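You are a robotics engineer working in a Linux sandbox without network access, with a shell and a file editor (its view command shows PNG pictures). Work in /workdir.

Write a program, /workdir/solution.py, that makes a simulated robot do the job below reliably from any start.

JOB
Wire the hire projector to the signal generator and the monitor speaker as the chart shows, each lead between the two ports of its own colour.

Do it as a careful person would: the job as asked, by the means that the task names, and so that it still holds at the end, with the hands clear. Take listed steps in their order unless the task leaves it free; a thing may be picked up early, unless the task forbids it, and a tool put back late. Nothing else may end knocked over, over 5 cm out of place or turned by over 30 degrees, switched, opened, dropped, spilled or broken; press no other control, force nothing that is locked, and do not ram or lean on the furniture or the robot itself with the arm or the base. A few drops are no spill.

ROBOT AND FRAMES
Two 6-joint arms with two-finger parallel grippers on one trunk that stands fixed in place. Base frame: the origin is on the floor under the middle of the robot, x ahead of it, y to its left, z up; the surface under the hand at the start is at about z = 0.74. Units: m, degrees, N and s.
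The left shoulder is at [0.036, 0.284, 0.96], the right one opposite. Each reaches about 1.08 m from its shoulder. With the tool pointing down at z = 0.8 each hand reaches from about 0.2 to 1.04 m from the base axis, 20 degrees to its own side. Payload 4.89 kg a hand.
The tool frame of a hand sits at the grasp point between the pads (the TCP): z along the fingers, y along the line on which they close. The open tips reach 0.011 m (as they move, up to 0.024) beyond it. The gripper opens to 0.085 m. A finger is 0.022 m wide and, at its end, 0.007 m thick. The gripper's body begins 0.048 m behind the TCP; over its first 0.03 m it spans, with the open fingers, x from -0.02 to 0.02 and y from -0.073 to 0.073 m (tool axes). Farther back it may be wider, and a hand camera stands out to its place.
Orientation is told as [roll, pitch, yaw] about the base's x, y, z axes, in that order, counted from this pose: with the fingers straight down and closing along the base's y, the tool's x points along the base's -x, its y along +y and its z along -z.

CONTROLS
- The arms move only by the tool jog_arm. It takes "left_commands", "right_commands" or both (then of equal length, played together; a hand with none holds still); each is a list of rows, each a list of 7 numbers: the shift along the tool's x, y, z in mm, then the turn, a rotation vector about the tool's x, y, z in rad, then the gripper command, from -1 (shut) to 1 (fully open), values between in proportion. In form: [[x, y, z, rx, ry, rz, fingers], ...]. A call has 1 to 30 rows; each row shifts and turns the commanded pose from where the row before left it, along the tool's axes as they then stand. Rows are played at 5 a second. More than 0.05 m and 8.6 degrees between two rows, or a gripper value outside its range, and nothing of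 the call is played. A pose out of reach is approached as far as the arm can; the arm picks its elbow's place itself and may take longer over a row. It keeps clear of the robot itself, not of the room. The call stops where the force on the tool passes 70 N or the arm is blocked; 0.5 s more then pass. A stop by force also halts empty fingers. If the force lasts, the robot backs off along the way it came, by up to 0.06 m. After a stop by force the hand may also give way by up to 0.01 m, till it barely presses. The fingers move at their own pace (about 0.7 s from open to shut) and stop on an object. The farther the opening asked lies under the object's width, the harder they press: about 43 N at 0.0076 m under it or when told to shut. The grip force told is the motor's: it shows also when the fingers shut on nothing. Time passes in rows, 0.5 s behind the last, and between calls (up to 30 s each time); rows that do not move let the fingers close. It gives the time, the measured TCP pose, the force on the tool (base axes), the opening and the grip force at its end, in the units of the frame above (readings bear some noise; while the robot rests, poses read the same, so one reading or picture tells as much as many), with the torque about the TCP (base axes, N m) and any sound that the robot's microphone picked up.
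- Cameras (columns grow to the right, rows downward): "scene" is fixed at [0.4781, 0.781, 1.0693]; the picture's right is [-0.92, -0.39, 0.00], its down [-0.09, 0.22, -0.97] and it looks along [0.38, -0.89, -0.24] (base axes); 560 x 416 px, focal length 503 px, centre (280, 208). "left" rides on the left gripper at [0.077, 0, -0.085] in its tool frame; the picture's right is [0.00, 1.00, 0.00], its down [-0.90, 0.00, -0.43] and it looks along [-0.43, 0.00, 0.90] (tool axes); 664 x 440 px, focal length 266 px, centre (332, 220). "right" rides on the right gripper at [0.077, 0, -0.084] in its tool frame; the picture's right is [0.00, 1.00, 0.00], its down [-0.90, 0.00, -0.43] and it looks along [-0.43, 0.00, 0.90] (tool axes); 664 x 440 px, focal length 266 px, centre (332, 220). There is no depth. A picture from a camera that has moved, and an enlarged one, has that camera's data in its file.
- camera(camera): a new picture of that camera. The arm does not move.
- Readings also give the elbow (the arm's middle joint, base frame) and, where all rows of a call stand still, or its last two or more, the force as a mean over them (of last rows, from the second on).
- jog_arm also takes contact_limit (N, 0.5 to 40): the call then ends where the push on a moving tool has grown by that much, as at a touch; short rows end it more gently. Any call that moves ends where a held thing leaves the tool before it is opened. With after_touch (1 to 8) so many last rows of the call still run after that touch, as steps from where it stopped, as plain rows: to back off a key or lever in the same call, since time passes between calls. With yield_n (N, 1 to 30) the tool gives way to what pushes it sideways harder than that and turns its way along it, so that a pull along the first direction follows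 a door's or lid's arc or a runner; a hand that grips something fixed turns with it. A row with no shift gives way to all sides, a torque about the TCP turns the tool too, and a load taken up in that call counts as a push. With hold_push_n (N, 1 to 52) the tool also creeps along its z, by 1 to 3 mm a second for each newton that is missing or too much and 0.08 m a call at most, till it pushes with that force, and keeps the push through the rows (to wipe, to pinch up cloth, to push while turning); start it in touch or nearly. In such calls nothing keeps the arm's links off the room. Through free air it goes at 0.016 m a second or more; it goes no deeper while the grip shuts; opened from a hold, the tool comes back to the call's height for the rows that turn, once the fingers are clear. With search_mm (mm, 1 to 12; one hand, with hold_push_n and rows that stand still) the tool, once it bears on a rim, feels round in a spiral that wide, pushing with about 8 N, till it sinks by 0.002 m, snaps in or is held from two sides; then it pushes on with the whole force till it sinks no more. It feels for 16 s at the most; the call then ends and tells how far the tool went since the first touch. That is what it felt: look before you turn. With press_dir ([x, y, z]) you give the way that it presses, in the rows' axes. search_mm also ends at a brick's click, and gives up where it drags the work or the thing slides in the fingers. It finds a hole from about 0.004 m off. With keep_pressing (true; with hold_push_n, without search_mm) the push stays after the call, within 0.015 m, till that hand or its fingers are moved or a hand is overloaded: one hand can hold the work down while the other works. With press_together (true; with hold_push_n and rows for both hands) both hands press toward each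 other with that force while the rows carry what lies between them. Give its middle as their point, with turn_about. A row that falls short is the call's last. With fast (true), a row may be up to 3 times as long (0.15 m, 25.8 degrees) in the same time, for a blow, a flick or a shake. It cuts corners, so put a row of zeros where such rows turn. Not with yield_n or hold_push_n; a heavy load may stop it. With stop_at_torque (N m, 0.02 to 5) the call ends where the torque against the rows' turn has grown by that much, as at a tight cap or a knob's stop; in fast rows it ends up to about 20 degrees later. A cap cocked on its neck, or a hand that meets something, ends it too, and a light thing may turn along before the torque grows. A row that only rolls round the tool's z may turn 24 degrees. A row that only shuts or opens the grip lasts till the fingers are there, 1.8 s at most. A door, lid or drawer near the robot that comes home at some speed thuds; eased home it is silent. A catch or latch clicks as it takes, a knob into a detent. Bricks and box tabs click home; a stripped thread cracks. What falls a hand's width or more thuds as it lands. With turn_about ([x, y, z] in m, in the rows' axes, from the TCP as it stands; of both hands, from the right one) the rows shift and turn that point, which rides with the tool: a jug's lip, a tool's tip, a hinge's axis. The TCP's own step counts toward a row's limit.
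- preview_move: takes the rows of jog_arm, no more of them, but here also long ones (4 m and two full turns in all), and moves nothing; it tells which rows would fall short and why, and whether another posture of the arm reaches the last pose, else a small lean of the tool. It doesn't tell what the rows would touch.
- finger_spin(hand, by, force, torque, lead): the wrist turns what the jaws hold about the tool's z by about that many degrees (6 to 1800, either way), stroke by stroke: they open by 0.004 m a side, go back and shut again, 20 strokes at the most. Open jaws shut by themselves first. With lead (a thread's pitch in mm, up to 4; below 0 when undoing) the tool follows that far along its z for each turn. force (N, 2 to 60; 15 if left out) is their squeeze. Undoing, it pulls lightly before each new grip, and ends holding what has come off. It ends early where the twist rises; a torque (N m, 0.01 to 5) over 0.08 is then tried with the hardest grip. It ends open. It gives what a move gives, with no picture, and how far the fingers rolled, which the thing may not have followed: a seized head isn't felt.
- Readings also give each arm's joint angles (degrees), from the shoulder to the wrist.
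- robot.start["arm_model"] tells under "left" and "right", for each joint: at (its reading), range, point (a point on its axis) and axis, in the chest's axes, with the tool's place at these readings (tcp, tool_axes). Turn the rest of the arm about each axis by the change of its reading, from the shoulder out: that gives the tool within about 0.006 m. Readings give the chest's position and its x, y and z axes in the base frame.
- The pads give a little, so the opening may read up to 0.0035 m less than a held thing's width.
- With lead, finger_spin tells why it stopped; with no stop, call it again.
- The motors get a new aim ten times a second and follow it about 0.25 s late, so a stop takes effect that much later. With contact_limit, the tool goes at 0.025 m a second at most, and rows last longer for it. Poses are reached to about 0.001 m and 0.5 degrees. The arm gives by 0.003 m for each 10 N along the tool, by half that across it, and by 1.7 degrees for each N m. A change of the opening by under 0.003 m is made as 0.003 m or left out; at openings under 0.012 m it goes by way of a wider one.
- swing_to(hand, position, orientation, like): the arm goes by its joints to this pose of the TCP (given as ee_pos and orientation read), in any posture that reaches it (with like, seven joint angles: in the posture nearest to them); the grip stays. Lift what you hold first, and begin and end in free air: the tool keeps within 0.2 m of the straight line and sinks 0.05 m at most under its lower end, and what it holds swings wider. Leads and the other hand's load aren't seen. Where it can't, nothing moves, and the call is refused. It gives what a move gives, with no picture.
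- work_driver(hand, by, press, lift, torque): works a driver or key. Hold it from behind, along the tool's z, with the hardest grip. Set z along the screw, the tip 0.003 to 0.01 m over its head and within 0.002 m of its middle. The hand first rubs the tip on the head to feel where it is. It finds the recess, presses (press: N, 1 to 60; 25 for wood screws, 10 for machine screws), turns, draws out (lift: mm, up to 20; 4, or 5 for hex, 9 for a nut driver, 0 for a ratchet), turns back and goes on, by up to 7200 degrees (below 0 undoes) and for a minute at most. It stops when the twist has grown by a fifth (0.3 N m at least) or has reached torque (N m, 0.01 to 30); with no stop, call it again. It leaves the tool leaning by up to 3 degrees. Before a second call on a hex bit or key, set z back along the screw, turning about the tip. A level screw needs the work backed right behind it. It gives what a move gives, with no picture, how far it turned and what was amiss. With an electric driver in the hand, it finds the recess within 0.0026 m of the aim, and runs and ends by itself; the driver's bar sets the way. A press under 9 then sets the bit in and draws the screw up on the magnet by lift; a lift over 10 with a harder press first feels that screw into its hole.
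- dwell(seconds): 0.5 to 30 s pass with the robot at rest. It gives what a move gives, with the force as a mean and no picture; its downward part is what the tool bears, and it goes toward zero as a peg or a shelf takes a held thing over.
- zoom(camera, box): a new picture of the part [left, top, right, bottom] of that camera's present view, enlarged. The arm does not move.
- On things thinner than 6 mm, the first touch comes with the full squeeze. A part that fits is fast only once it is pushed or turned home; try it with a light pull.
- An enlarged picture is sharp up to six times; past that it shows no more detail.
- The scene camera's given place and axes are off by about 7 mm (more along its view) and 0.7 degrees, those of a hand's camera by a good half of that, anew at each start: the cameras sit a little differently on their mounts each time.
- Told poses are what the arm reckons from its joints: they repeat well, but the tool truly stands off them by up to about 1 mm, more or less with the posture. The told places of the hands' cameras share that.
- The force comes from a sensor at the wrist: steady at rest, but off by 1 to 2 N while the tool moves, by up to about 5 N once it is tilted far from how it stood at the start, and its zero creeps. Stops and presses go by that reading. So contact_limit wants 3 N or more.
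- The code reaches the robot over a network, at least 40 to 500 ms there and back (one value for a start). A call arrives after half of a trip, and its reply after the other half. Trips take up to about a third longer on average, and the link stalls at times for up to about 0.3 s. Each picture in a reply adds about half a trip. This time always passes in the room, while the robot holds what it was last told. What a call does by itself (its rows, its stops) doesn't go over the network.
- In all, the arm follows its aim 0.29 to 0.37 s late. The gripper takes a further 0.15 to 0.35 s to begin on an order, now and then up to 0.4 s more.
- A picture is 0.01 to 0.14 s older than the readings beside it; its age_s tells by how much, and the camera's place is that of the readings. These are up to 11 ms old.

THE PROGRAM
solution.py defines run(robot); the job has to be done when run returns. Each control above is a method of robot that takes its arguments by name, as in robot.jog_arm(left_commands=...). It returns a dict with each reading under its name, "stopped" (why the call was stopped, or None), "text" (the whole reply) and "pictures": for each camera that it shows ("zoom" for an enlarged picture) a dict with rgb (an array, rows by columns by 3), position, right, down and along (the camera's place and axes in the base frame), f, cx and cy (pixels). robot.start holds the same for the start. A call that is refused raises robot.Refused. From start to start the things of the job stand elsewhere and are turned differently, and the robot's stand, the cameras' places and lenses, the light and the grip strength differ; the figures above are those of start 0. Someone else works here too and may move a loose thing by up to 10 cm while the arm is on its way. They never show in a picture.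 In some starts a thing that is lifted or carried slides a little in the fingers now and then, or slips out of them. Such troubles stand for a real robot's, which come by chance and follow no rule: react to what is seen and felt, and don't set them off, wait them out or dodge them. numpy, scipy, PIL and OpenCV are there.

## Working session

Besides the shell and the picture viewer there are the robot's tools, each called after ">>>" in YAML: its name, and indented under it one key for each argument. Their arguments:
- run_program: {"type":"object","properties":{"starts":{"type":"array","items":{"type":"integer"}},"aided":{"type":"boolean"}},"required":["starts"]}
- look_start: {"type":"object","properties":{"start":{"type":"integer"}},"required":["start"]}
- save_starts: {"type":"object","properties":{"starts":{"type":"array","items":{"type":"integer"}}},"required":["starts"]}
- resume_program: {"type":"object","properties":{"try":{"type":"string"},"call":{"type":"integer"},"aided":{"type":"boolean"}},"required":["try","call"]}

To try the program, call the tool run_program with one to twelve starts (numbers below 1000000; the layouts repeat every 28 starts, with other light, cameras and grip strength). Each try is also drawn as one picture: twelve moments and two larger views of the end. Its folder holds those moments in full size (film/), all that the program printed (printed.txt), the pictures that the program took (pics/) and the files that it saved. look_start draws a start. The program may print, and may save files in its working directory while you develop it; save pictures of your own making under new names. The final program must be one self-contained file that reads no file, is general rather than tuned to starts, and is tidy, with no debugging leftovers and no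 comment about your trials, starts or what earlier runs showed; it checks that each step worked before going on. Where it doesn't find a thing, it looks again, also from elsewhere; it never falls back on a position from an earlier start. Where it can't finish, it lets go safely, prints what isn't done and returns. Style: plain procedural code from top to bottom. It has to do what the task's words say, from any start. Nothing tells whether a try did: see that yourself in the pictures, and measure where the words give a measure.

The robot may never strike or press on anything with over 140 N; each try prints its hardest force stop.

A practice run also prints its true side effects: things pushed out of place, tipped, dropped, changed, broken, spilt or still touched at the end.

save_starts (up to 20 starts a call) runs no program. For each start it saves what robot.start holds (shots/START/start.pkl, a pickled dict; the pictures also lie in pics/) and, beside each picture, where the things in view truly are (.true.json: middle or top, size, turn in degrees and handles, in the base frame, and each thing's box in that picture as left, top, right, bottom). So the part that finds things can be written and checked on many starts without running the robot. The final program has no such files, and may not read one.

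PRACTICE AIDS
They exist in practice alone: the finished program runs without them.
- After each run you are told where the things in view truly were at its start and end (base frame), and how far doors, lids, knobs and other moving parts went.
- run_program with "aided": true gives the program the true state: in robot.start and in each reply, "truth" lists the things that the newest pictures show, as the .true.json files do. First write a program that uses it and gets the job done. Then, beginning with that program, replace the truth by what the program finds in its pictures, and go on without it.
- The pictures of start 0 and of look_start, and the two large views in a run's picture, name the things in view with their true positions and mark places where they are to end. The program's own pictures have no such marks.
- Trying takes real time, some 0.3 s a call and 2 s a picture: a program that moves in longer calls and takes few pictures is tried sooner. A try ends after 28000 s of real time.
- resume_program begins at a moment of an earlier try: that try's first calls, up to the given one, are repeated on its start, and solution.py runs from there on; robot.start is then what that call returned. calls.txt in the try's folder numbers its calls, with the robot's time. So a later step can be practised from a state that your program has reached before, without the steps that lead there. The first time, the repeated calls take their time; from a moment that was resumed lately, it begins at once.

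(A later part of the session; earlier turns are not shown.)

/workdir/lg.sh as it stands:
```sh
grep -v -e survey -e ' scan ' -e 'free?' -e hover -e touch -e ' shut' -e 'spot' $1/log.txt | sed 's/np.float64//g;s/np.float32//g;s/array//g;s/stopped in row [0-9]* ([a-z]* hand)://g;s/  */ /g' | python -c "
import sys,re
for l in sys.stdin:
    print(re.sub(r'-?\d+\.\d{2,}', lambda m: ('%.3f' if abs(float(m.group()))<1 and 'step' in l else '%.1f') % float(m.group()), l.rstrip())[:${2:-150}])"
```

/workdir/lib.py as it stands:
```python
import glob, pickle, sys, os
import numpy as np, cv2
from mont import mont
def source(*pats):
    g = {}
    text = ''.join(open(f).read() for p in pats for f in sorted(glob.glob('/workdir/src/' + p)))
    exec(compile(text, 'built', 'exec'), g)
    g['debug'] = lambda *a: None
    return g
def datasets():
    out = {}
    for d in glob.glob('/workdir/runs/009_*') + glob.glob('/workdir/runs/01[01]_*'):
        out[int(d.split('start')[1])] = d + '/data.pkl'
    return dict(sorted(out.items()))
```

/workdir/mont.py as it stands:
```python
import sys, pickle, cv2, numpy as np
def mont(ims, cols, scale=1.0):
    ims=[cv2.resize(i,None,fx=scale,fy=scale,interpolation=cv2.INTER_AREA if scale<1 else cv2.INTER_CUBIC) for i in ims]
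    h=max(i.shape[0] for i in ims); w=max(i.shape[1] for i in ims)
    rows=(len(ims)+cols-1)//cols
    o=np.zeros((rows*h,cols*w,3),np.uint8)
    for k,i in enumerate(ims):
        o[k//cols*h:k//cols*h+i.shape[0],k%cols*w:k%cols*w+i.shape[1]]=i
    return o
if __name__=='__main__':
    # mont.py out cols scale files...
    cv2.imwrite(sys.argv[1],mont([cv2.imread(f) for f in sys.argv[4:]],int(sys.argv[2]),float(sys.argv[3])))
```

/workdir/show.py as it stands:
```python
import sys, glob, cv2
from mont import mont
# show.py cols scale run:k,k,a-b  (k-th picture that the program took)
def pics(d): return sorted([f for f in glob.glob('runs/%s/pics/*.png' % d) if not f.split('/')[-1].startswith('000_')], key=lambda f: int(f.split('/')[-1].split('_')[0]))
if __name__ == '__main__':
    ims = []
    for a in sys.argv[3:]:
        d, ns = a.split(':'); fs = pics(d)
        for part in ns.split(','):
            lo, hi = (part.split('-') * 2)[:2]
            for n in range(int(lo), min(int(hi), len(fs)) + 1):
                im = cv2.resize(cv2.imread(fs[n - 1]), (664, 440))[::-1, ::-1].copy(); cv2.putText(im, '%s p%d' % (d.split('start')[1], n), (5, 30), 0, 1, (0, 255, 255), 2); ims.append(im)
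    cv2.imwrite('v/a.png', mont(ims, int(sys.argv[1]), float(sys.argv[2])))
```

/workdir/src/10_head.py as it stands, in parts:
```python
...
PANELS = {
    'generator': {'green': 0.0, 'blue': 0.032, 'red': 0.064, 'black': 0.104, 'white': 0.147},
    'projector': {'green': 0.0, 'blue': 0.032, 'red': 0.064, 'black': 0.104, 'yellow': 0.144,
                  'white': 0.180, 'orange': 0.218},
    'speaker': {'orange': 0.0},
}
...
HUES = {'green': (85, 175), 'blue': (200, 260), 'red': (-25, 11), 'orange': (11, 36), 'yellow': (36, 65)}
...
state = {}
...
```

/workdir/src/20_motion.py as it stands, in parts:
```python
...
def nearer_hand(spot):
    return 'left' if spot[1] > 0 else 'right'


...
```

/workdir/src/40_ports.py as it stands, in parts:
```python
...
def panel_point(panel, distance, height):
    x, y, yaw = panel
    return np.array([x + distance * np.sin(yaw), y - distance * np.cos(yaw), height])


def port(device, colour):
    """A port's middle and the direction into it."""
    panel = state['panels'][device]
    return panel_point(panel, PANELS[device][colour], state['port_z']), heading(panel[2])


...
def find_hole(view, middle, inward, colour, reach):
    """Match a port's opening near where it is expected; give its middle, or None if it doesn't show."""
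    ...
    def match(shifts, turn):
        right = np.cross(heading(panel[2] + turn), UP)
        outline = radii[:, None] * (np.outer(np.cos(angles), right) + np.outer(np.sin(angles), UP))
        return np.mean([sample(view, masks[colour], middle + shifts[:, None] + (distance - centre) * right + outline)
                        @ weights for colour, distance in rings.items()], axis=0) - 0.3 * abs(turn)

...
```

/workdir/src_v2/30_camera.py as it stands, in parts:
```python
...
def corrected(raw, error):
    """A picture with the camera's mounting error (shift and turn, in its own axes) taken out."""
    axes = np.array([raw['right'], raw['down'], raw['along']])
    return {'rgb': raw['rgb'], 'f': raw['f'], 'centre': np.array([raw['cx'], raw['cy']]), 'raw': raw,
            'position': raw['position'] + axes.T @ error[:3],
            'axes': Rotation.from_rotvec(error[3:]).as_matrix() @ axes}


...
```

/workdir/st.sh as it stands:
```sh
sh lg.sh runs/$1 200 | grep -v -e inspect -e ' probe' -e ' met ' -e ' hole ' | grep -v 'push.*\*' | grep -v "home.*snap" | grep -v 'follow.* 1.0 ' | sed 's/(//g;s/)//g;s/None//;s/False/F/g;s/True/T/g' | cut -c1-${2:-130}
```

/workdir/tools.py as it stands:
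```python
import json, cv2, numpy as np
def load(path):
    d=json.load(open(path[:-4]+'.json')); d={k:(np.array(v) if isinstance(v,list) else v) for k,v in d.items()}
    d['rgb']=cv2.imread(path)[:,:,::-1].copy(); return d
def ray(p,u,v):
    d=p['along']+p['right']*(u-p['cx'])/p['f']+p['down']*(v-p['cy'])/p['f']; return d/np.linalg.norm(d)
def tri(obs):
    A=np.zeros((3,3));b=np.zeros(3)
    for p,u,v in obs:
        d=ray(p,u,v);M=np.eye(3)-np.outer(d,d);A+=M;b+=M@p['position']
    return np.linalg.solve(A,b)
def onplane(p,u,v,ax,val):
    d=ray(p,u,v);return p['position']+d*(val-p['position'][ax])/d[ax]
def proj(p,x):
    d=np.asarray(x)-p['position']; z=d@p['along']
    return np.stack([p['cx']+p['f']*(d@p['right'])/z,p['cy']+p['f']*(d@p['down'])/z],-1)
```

View /workdir/v/a.png

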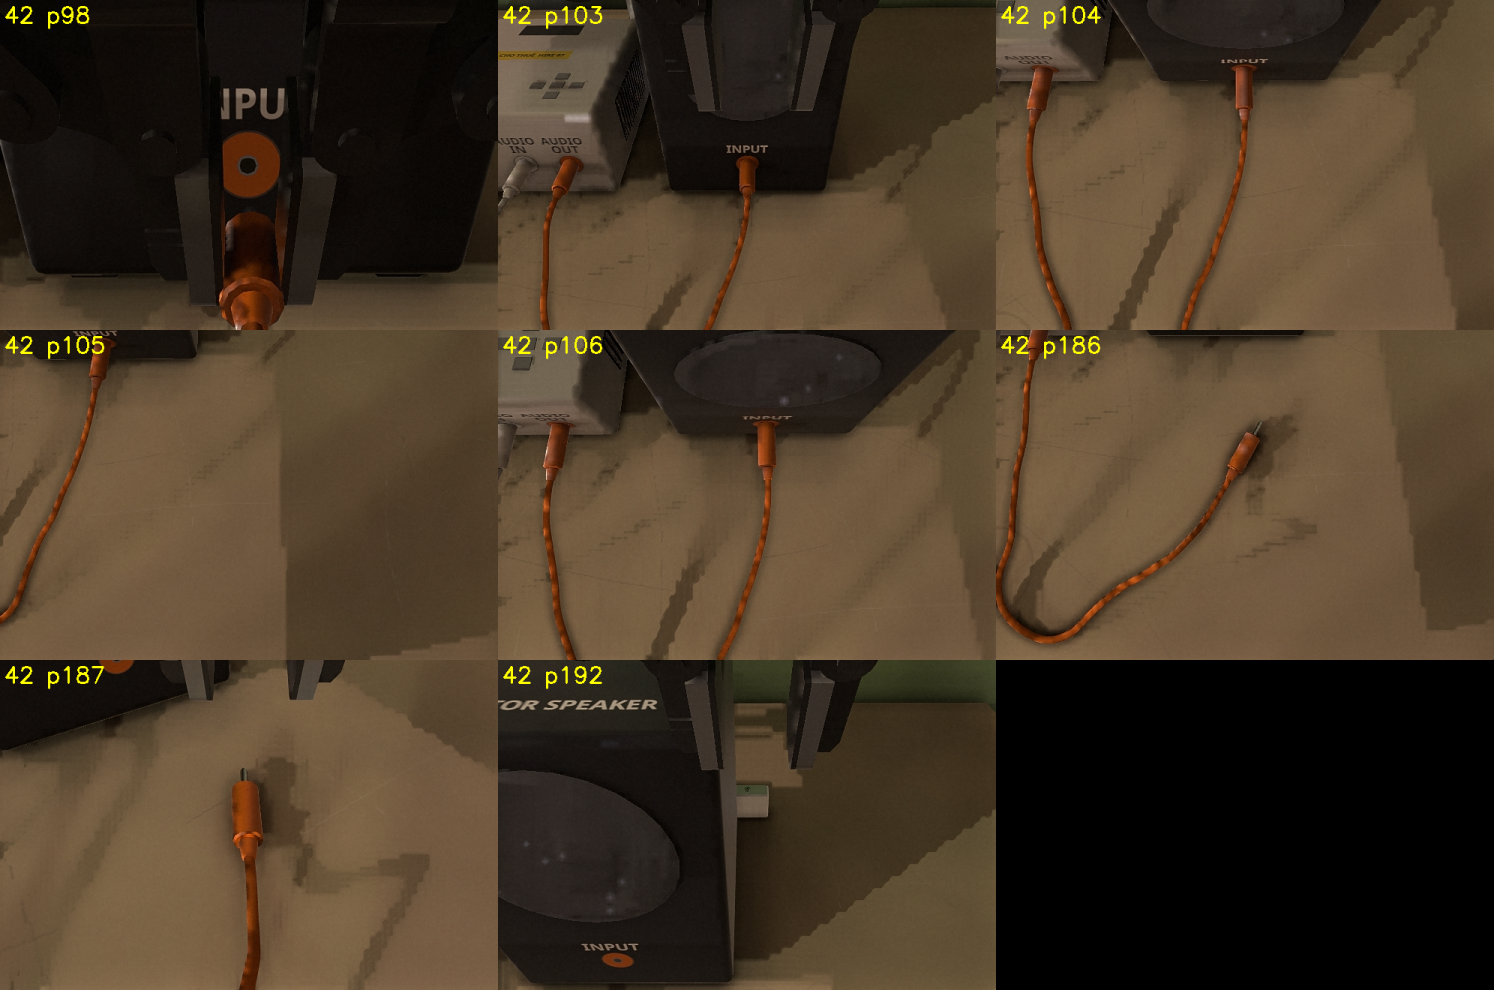

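```bash
cd /workdir; cat t_one.py; cat lib2.py | head -60; grep -h HEARD runs/01[789]_*/log.txt | awk '{print $4, $5, $6, $7}' | sort | uniq -c; python t_one.py 019_start42:104
```

```text
from lib2 import *
import show
def offline(path, hand='left', panels=None, gap=0.023):
    raw = tools.load(path); v = corrected(raw, np.zeros(6))
    M = np.array([[0, 1, 0], [-0.90, 0, -0.43], [-0.43, 0, 0.90]]); M /= np.linalg.norm(M, axis=1)[:, None]
    R = v['axes'].T @ M; p = v['position'] - R @ np.array([0.077, 0, -0.085])
    e = Rotation.from_matrix(R @ np.diag([-1., 1, -1])).as_euler('xyz', degrees=True)
    state.clear(); state.update(seated=set(), panels=panels or {}, port_z=0.782, reply={hand + '_ee_pos': p, hand + '_orientation': e, hand + '_finger_gap': gap})
    return v, table_map(hand, v)
def path_of(spec):
    if ':' not in spec: return spec
    d, n = spec.split(':'); return show.pics(d)[int(n) - 1]
if __name__ == '__main__':
    ims = []
    for f in sys.argv[1:]:
        v, T = offline(path_of(f))
        for c in LEADS: print(c, [(p.round(3), round(s, 2)) for s, p in find_plugs(T, c)])
        im = draw(T); k = 440 / max(im.shape[0], im.shape[1] * 440 / 664); im = cv2.resize(im, None, fx=k, fy=k)
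        ims.append(cv2.copyMakeBorder(im, 0, max(440 - im.shape[0], 0), 0, max(664 - im.shape[1], 0), 0)[:440, :664])
    cv2.imwrite('v/a.png', mont(ims, 2, 1))
from lib import *
import tools, re, json
G = source('[1-8]0_*.py'); globals().update(G)
PAL = dict(green=(0, 200, 0), blue=(255, 60, 0), red=(0, 0, 255), black=(255, 0, 255), white=(255, 255, 255), orange=(0, 150, 255))
def draw(T):
    im = sum(T['layers'][c][..., None] * np.array(PAL[c]) for c in PAL) + (1 - T['seen'])[..., None] * 60
    return np.clip(im, 0, 255).astype(np.uint8)[::-1, ::-1].copy()
      3 jog_arm ['heard: pop'] 
      4 jog_arm ['heard: thud'] 
black []
blue []
green []
red []
white []
orange [(array([ 0.873, -0.149, -0.   ]), np.float64(0.67))]
```

View /workdir/v/a.png

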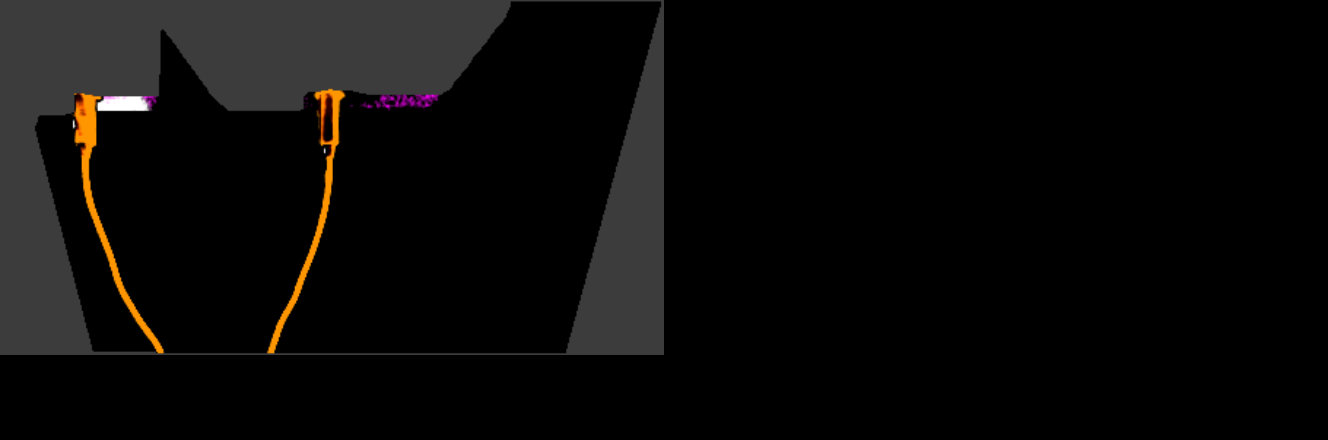

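```bash
cd /workdir; sh st.sh 019_start38 170 | tail -32; echo; sh st.sh 019_start50 170 | tail -22
```

```text
[298 p47] step green blue 0 [0.737, 0.157 , 1.5 ], 'generator', F 'left', 0.004, 0.110, F
[332 p50] step blue  0 [0.817 , 0.402, 0.132], 'generator', T 'left', 0.012, 0.008, F
[365 p53] step blue  0 [ 0.678, 0.190, -1.3], 'projector', T 'left', 0.012, 0.008, F
[401 p56] step green  0 [0.693, 0.110, 1.5], 'generator', T 'left', 0.012, 0.008, F
[439 p59] step red  0 [ 0.782 , -0.063 , 0.321], 'generator', F 'left', 0.012, 0.008, F
[470 p63] step red  0 [ 0.797, -0.122, 0.262], 'projector', T 'right', 0.012, 0.008, F
[513 p66] step red  0 [0.668, 0.090, 1.2], 'generator', T 'left', 0.012, 0.008, F
[561 p70] step white  0 [ 0.764, -0.045, -1.4 ], 'generator', F 'left', 0.012, 0.008, F
[597 p75] step white  0 [ 0.702, 0.014, -1.4], 'projector', T 'right', 0.012, 0.008, F
[658 p81] step white  0 [ 0.778 , -0.021, 0.021], 'generator', T 'left', 0.004, 0.040, F
[678 p82] TROUBLE carrying the white lead ended early: the force on the tool changed by as much as was asked; the commanded pose now lies on the row's line, as far along 
[698 p85] follow projector 0.9 [ 2.3 -0.7 0. ] 0
[708 p87] follow speaker 0.9 [ 2.3 -0. 0. ] 0
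[745 p96] step white  0 [0.700, 0.035, 0.551], 'generator', T None
[752 p97] step orange  0 [ 0.859, -0.366, 0.447], 'projector', F 'right', 0.012, 0.008, F
[787 p102] step white  0 [0.700, 0.035 , 0.554], 'generator', T None
[793 p103] step orange  0 [ 0.695, -0.241, 1.3], 'projector', F 'right', 0.012, 0.008, F
[827 p108] step white  0 [0.700, 0.035 , 0.558], 'generator', T None
[833 p109] step orange  0 [ 0.746, -0.222, 1.0], 'projector', F 'right', 0.012, 0.008, F
[866 p114] step white  0 [0.700, 0.035, 0.564], 'generator', T None
[873 p115] step orange  0 [ 0.882, -0.417, -0.062], 'speaker', T 'right', 0.012, 0.011, F
[916 p119] step white  0 [0.700, 0.035, 0.546], 'generator', T None
[923 p120] step orange  0 [ 0.678, -0.235, 1.4], 'projector', T 'right', 0.012, 0.008, F
[969 p124] step white  0 [0.700, 0.035, 0.568], 'generator', T None
[977 p127] follow projector 0.9 [ 3. -1.4 0. ] 0
[987 p129] follow speaker 0.9 [ 2.3 -0. 0. ] 0
[1029 p139] step white  0 [0.700, 0.035, 0.554], 'generator', T None
[1038 p142] follow projector 0.9 [-0.7 -0. 0. ] 0
[1048 p144] follow speaker 0.9 [-0. -0. 0.] 0
[1089 p154] step white  0 [0.700, 0.035 , 0.553], 'generator', T None
[1098 p157] follow projector 0.9 [ 0.7 -0. 0. ] 0
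[1110 p159] follow speaker 0.9 [-0. -0. 0.] 0

[436 p50] step green  0 [ 0.677 , -0.065 , 0.464], 'generator', F 'right', 0.012, 0.008, F
[468 p54] step green  0 [ 0.676, -0.157 , -0.047 ], 'projector', T 'right', 0.012, 0.008, F
[520 p57] step green  0 [0.679, 0.065, 1.3], 'generator', T 'left', 0.012, 0.008, F
[571 p60] step red  0 [ 0.793, -0.223, 0.219], 'generator', F 'right', 0.012, 0.008, F
[604 p64] step red  0 [ 0.805, -0.281, 0.032], 'projector', T 'right', 0.012, 0.008, F
[650 p67] step red  0 [ 0.681, -0.064, 1.2 ], 'generator', T 'left', 0.012, 0.008, F
[700 p70] step white  0 [ 0.785, -0.327, 0.1 ], 'generator', F 'right', 0.012, 0.008, F
[732 p74] step white  0 [ 0.791, -0.385, -0.001], 'projector', T 'right', 0.012, 0.008, F
[777 p77] step white  0 [ 0.676, -0.166, 1.4], 'generator', T 'right', 0.012, 0.008, F
[827 p80] step orange  0 [ 0.907, -0.515 , 0.142], 'projector', F 'right', 0.004, 0.045, F
[867 p83] step orange  0 [ 0.661, -0.495, 1.1], 'projector', F 'right', 0.012, 0.008, F
[898 p87] step orange  0 [ 0.725, -0.389, 0.802], 'projector', F 'right', 0.012, 0.008, F
[929 p91] step orange  0 [ 0.766 , -0.359 , 0.792], 'projector', F 'right', 0.012, 0.008, F
[960 p95] step orange  0 [ 0.704, -0.418, 0.794], 'projector', F 'right', 0.012, 0.008, F
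[989 p99] step orange  0 [ 0.736 , -0.379, 0.795 ], 'projector', F 'right', 0.012, 0.008, F
[1020 p103] step orange  0 [ 0.775, -0.400, 0.748], 'projector', F 'right', 0.012, 0.008, F
[1051 p107] step orange  0 [ 0.726, -0.389, 0.795], 'projector', F 'right', 0.012, 0.008, F
[1080 p111] step orange  0 [ 0.775, -0.349, 0.787], 'projector', F 'right', 0.012, 0.008, F
[1111 p115] step orange  0 [ 0.706, -0.418, 0.796], 'projector', F 'right', 0.012, 0.008, F
[1141 p119] step orange  0 [ 0.746, -0.368, 0.795], 'projector', F 'right', 0.012, 0.008, F
[1171 p123] step orange  0 [ 0.755, -0.419 , 0.772], 'projector', F 'right', 0.012, 0.008, F
[1224 p131] follow speaker 0.9 [ 2.3 -0. 0. ] 0
```

```bash
cd /workdir; sed -n '/\[827 p80\]/,/\[1020 /p' runs/019_start50/log.txt | grep -v -e touch -e shut -e hover | cut -c1-200; grep survey runs/019_start50/log.txt | cut -c1-400; python show.py 3 0.75 019_start50:80,82,83,86,87,90,91,94,95
```

```text
[827 p80]    free? orange [ 0.9068 -0.515   0.1417] 0 0
[827 p80] step orange None 0 (array([ 0.9068, -0.515 ,  0.1417]), 'projector', False) ('right', 0.004, 0.045, False)
[830 p81]    spot [ 0.6754 -0.525   0.2635] wish [ 0.6753 -0.535 ] 1
[867 p83]    free? orange [ 0.6614 -0.4951  1.0944] 0 0
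[867 p83] step orange None 0 (array([ 0.6614, -0.4951,  1.0944]), 'projector', False) ('right', 0.012, 0.007997038133351213, False)
[870 p84]    spot [ 0.7254 -0.3877  0.8   ] wish [ 0.6753 -0.3677] 5.613
[898 p87]    free? orange [ 0.7248 -0.3893  0.8016] 0 0
[898 p87] step orange None 0 (array([ 0.7248, -0.3893,  0.8016]), 'projector', False) ('right', 0.012, 0.007997038133351213, False)
[901 p88]    spot [ 0.7654 -0.3577  0.8   ] wish [ 0.6753 -0.3677] 10.11
[929 p91]    free? orange [ 0.766  -0.359   0.7924] 0 0
[929 p91] step orange None 0 (array([ 0.766 , -0.359 ,  0.7924]), 'projector', False) ('right', 0.012, 0.007997038133351213, False)
[932 p92]    spot [ 0.7054 -0.4177  0.8   ] wish [ 0.6753 -0.3677] 9.342
[960 p95]    free? orange [ 0.7044 -0.4184  0.7938] 0 0
[960 p95] step orange None 0 (array([ 0.7044, -0.4184,  0.7938]), 'projector', False) ('right', 0.012, 0.007997038133351213, False)
[963 p96]    spot [ 0.7354 -0.3777  0.8   ] wish [ 0.6753 -0.3677] 7.406
[989 p99]    free? orange [ 0.736  -0.3793  0.795 ] 0 0
[989 p99] step orange None 0 (array([ 0.736 , -0.3793,  0.795 ]), 'projector', False) ('right', 0.012, 0.007997038133351213, False)
[992 p100]    spot [ 0.7754 -0.3977  0.8   ] wish [ 0.6753 -0.3677] 11.03
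[1020 p103]    free? orange [ 0.7752 -0.3999  0.7484] 0 0
[28 p8] survey left 47 0.07611 [-8.2594 -0.7537  2.9188  1.7553  1.4682  2.1274] 0.7841 {'generator': array([0.8795, 0.194 , 0.0015]), 'projector': array([ 0.8798, -0.0471,  0.0003])}
[61 p16] survey right 37 0.06524 [-4.3667  0.1558  3.9892  1.0245 -0.7957 -2.4172] 0.7811 {'generator': array([0.8795, 0.194 , 0.0015]), 'projector': array([ 0.8805, -0.0474, -0.0007]), 'speaker': array([ 0.8799, -0.4048,  0.    ])}
```

View /workdir/v/a.png

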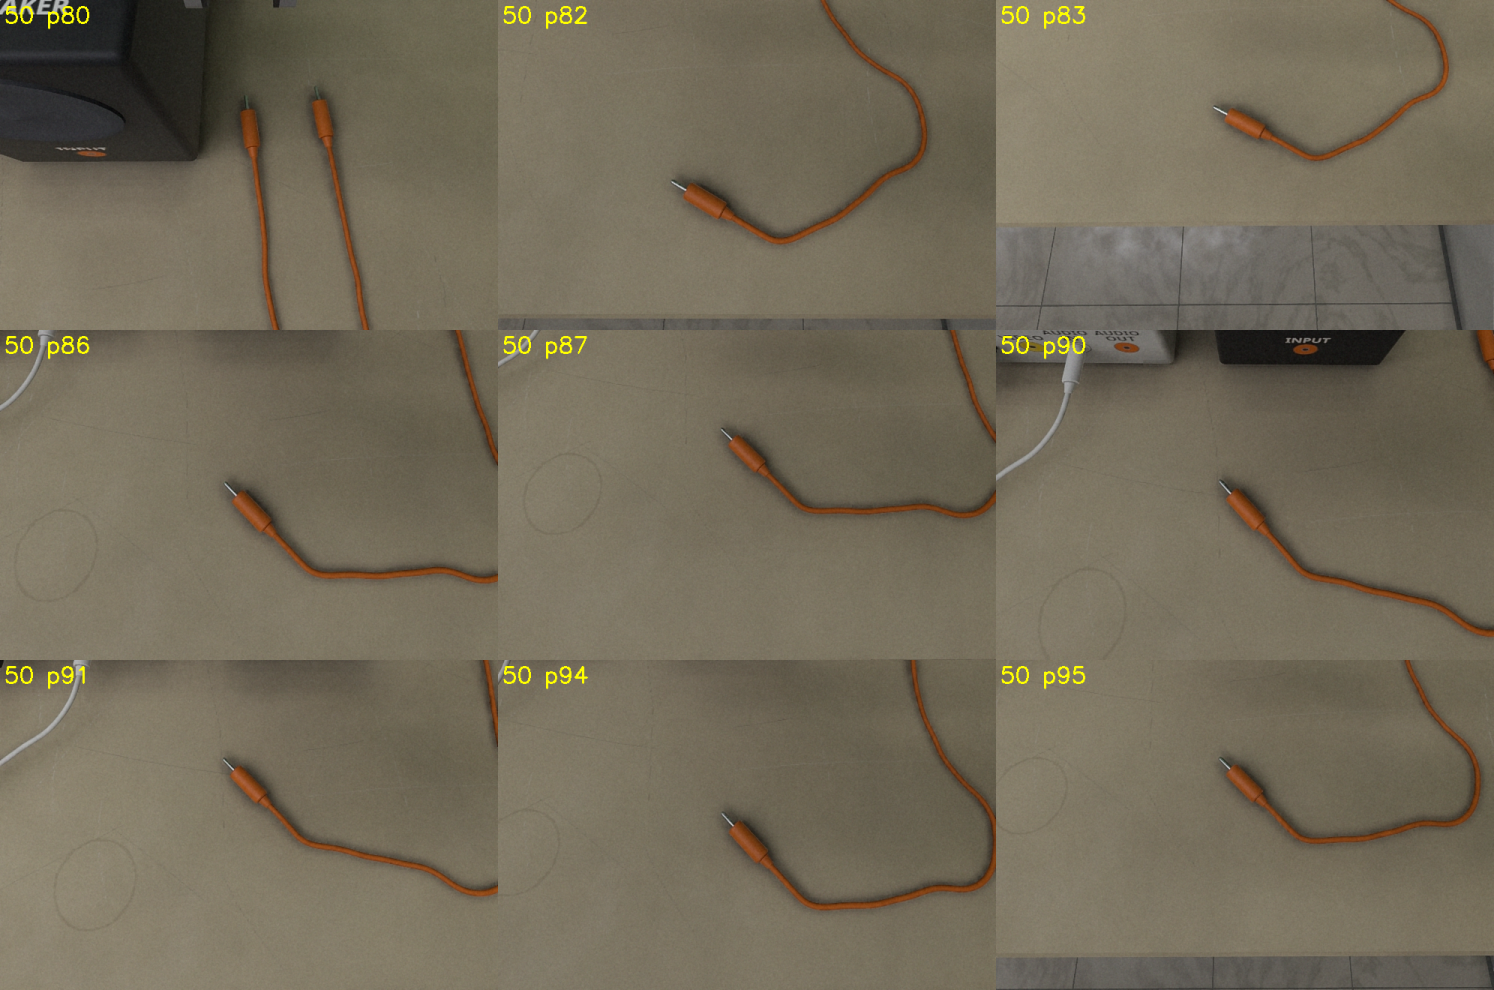

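```bash
cd /workdir; sed -n '/\[561 p70\]/,/\[752 /p' runs/019_start38/log.txt | grep -v -e touch -e hover -e inspect | cut -c1-220; grep survey runs/019_start38/log.txt | tail -1 | cut -c1-400; python show.py 3 0.75 019_start38:68,70,71,73,75,79,81,82,96
```

```text
[561 p70]    free? white [ 0.7641 -0.0446 -1.398 ] 0 0
[561 p70] step white None 0 (array([ 0.7641, -0.0446, -1.398 ]), 'generator', False) ('left', 0.012, 0.007997038133351213, False)
[564 p71]    spot [0.6743 0.165  0.8   ] wish [0.6772 0.165 ] 0.2945
[575 p72]    shut 12.4 43.8 767.9
[597 p75]    free? white [ 0.7021  0.0138 -1.3827] 0 0
[597 p75] step white None 0 (array([ 0.7021,  0.0138, -1.3827]), 'projector', True) ('right', 0.012, 0.007997038133351213, False)
[609 p76]    shut 12 43.8 766.9
[613 p77]    hole [0.0725 0.0074 0.    ] aim 0.05375
[617 p77]    met [-7.5097 -0.0681 -0.5   ] [1.5 0.1 0.2]
[619 p77]    probe True [-0.2  0.3  0. ]
[629 p77]    push 0.0^0.0:0,-0,0 0.1^0.1:4,-0,1 2.2^0.3:6,-1,1 3.7^0.4:7,-1,1 4.6^0.5:11,0,1 5.1^0.4:14,-1,0 6.2^0.6:18,-1,2 8.7^0.8:18,-1,1 10.5^0.6:17,-0,0* [-25.   -1.8   1.7]
[630 p77]    home white projector right {'snap'} [ 2.6903 -0.1681 -0.3   ] [  0.1 -14.8   0. ]
[650 p80] scan 2 ['white'] {'white': [[0.76, 0.78, -0.02, 0.14]]}
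[658 p81]    free? white [ 0.778  -0.0209  0.0211] 74.47 0.6131
[658 p81] step white None 0 (array([ 0.778 , -0.0209,  0.0211]), 'generator', True) ('left', 0.004, 0.04, False)
[660 p82]    spot [0.6743 0.0342 0.55  ] wish [0.6772 0.0342] 0.2872
[669 p82]    shut 2.7 44.1 765.5
[678 p82] TROUBLE carrying the white lead ended early: stopped in row 10 (left hand): the force on the tool changed by as much as was asked; the commanded pose now lies on the row's line, as far along as the tool got
[693 p83] follow generator 0.966 [-0.7 -0.   0. ] 0.6875
[698 p85] follow projector 0.9455 [ 2.3 -0.7  0. ] 0
[708 p87] follow speaker 0.9263 [ 2.3 -0.   0. ] 0
[735 p94] scan 7 ['white', 'orange'] {'white': [[0.74, 0.7, 0.04, 0.6]], 'orange': [[0.89, 0.86, -0.37, 0.45], [0.86, 0.89, -0.42, 0.44]]}
[743 p95]    free? white [0.6996 0.0348 0.5514] 44.59 8.435
[745 p96]    free? white [0.6996 0.0348 0.5514] 105.2 52.63
[745 p96] step white None 0 (array([0.6996, 0.0348, 0.5514]), 'generator', True) None
[752 p97]    free? orange [ 0.8587 -0.3664  0.4465] 0 0
[41 p16] survey right 38 0.06215 [ 1.9683 -1.5921  7.1323 -1.4358  5.5997 -5.2963] 0.7816 {'generator': array([ 0.88  ,  0.3545, -0.0175]), 'projector': array([0.8789, 0.1043, 0.0015]), 'speaker': array([ 0.8792, -0.2596, -0.    ])}
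```

View /workdir/v/a.png

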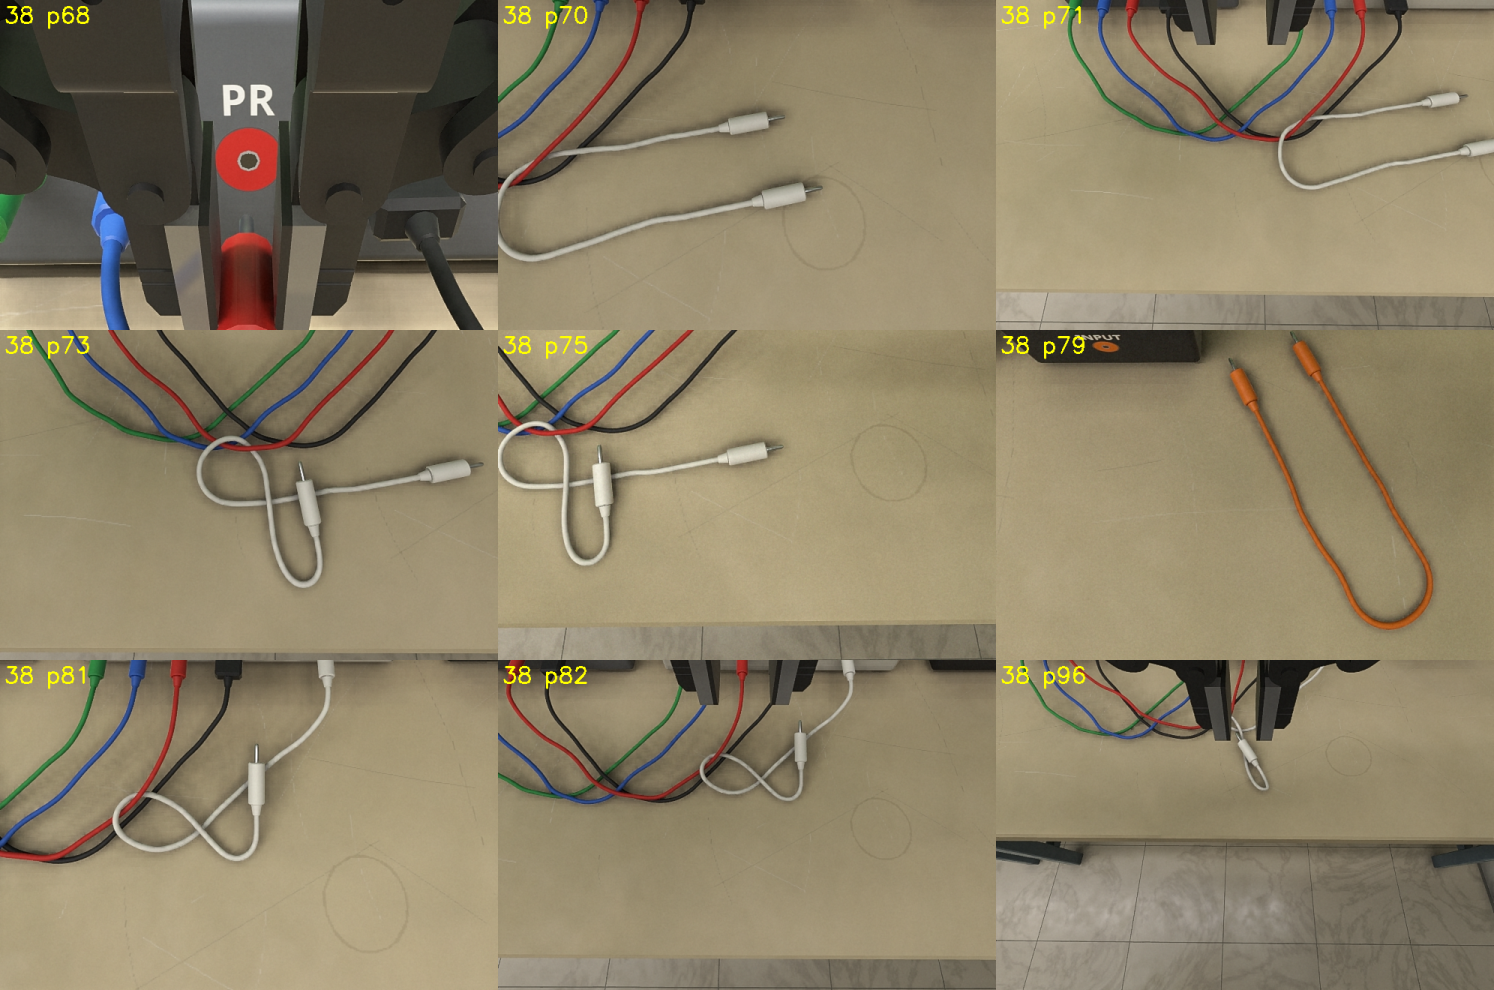

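```bash
cd /workdir; python show.py 3 0.75 019_start38:18,19,59,60,62,63,66,69,95
```

```text
(no output)
```

View /workdir/v/a.png

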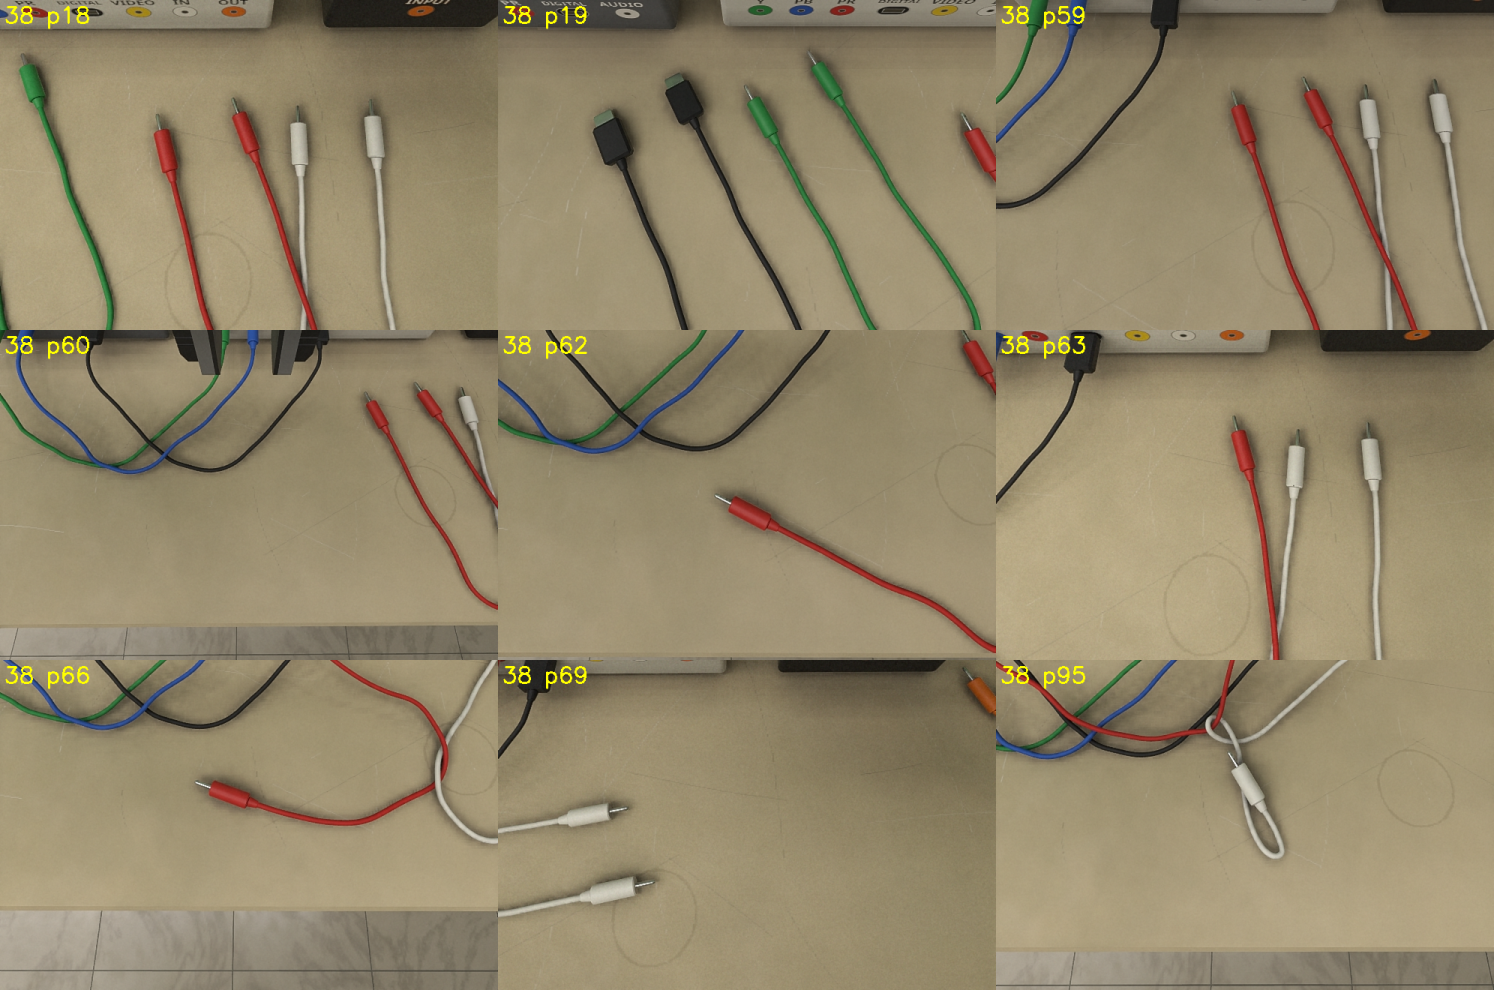

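```bash
cd /workdir; rm -rf src_v3; cp -r src src_v3; grep -h "follow" runs/01[789]_*/log.txt | awk '{printf "%s %.1f\n", $4, $5}' | sort | uniq -c; grep -h "inspect" runs/01[789]_*/log.txt | awk '{printf "%.1f\n", $6}' | sort | uniq -c; grep -B3 "heard: pop" runs/01[78]_*/log.txt | cut -c1-200; cat tools.py | head -30
```

```text
     18 generator 0.9
     36 generator 1.0
     24 projector 0.9
     30 projector 1.0
      3 speaker 0.1
      1 speaker 0.3
      4 speaker 0.4
      6 speaker 0.5
      8 speaker 0.6
      4 speaker 0.7
      3 speaker 0.8
     19 speaker 0.9
      8 speaker 1.0
      2 0.0
      1 0.3
     12 0.5
     20 0.6
     10 0.7
     84 0.8
    153 0.9
    270 1.0
runs/018_start31/log.txt-[254 p39]    spot [ 0.7048  0.0095 -0.65  ] wish [0.6747 0.0295] 3.97
runs/018_start31/log.txt-[262 p39]    touch [ 0.6576 -0.6567  2.6   ]
runs/018_start31/log.txt-[265 p39]    shut 2 42.7 767.1
runs/018_start31/log.txt:[274 p39] HEARD jog_arm ['heard: pop']
--
runs/018_start40/log.txt-[529 p65]    spot [ 0.6551 -0.0252  0.5   ] wish [ 0.67   -0.0152] 1.908
runs/018_start40/log.txt-[536 p65]    touch [ 0.0194 -0.0772  1.1   ]
runs/018_start40/log.txt-[539 p65]    shut 3.1 43.2 765.4
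runs/018_start40/log.txt:[542 p65] HEARD jog_arm ['heard: pop']
import json, cv2, numpy as np
def load(path):
    d=json.load(open(path[:-4]+'.json')); d={k:(np.array(v) if isinstance(v,list) else v) for k,v in d.items()}
    d['rgb']=cv2.imread(path)[:,:,::-1].copy(); return d
def ray(p,u,v):
    d=p['along']+p['right']*(u-p['cx'])/p['f']+p['down']*(v-p['cy'])/p['f']; return d/np.linalg.norm(d)
def tri(obs):
    A=np.zeros((3,3));b=np.zeros(3)
    for p,u,v in obs:
        d=ray(p,u,v);M=np.eye(3)-np.outer(d,d);A+=M;b+=M@p['position']
    return np.linalg.solve(A,b)
def onplane(p,u,v,ax,val):
    d=ray(p,u,v);return p['position']+d*(val-p['position'][ax])/d[ax]
def proj(p,x):
    d=np.asarray(x)-p['position']; z=d@p['along']
    return np.stack([p['cx']+p['f']*(d@p['right'])/z,p['cy']+p['f']*(d@p['down'])/z],-1)
```

```bash
cd /workdir; cat > t_hole.py <<'E'
from lib2 import *
import show, glob
from numpy import array
rows = []
for d in sorted(glob.glob('runs/01[789]_*')):
    name = d.split('/')[1]; L = open(d + '/log.txt').read().split('\n'); err = {}; fs = show.pics(name)
    for i, l in enumerate(L):
        m = re.match(r'\[\d+ p\d+\] survey (\w+) \d+ \S+ \[(.*?)\] (\S+) (\{.*\})', l)
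        if m:
            err[m[1]] = np.array(m[2].split(), float) / 1000; state.update(panels=eval(m[4]), port_z=float(m[3]))
        m = re.match(r'\[\d+ p(\d+)\] follow (\w+) (\S+) \[(.*?)\]', l)
        if m and not L[i - 1].startswith(l[:l.index(m[3])]):
            dev = m[2]
            seated = {x.split()[4]: float(x.split()[5]) for x in L[i + 1:i + 9] if ' inspect ' + dev in x}
            mid = port(dev, list(PANELS[dev])[len(PANELS[dev]) // 2])[0]
            raw = tools.load(fs[int(m[1]) - 1])
            rings = [v for c, v in PANELS[dev].items() if c in HUES]
            v = corrected(raw, err[nearer_hand(panel_point(state['panels'][dev], np.mean(rings), 0))])
            for c in PANELS[dev]:
                if c == 'yellow': continue
                h = find_hole(v, *port(dev, c), c, 0.012)
                rows.append((name, int(m[1]), dev, c, seated.get(c), h is not None))
import collections
print(collections.Counter((r[3] == 'black', r[4] is not None and r[4] > 0.2, r[5]) for r in rows))
print('seated yet hole:', [r for r in rows if r[4] and r[4] > .2 and r[5]][:20])
print('empty, no hole:', [r[:4] for r in rows if not (r[4] and r[4] > .2) and not r[5]][:40])
E
python t_hole.py
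```

```text
Counter({(False, True, False): 446, (True, True, False): 89, (False, False, True): 79, (True, True, True): 15, (False, False, False): 15, (True, False, True): 4})
seated yet hole: [('017_start43', 79, 'generator', 'black', 0.9583, True), ('018_start29', 77, 'generator', 'black', 0.9911, True), ('018_start32', 89, 'generator', 'black', 0.9542, True), ('018_start32', 106, 'generator', 'black', 1.0, True), ('018_start32', 123, 'generator', 'black', 0.9809, True), ('018_start42', 113, 'generator', 'black', 0.9916, True), ('018_start47', 76, 'generator', 'black', 0.9198, True), ('018_start47', 84, 'generator', 'black', 0.8962, True), ('018_start47', 93, 'generator', 'black', 0.9218, True), ('018_start47', 101, 'generator', 'black', 0.9128, True), ('018_start47', 147, 'generator', 'black', 0.9806, True), ('018_start47', 163, 'generator', 'black', 0.9951, True), ('018_start47', 184, 'generator', 'black', 1.0, True), ('018_start47', 205, 'generator', 'black', 0.9236, True), ('019_start45', 81, 'generator', 'black', 1.0, True)]
empty, no hole: [('018_start47', 80, 'speaker', 'orange'), ('018_start47', 88, 'speaker', 'orange'), ('018_start47', 97, 'speaker', 'orange'), ('018_start47', 105, 'speaker', 'orange'), ('018_start47', 117, 'speaker', 'orange'), ('018_start47', 132, 'speaker', 'orange'), ('018_start47', 151, 'speaker', 'orange'), ('018_start47', 167, 'speaker', 'orange'), ('018_start47', 188, 'speaker', 'orange'), ('018_start47', 209, 'speaker', 'orange'), ('019_start42', 112, 'speaker', 'orange'), ('019_start42', 120, 'speaker', 'orange'), ('019_start42', 128, 'speaker', 'orange'), ('019_start42', 136, 'speaker', 'orange'), ('019_start42', 175, 'speaker', 'orange')]
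```

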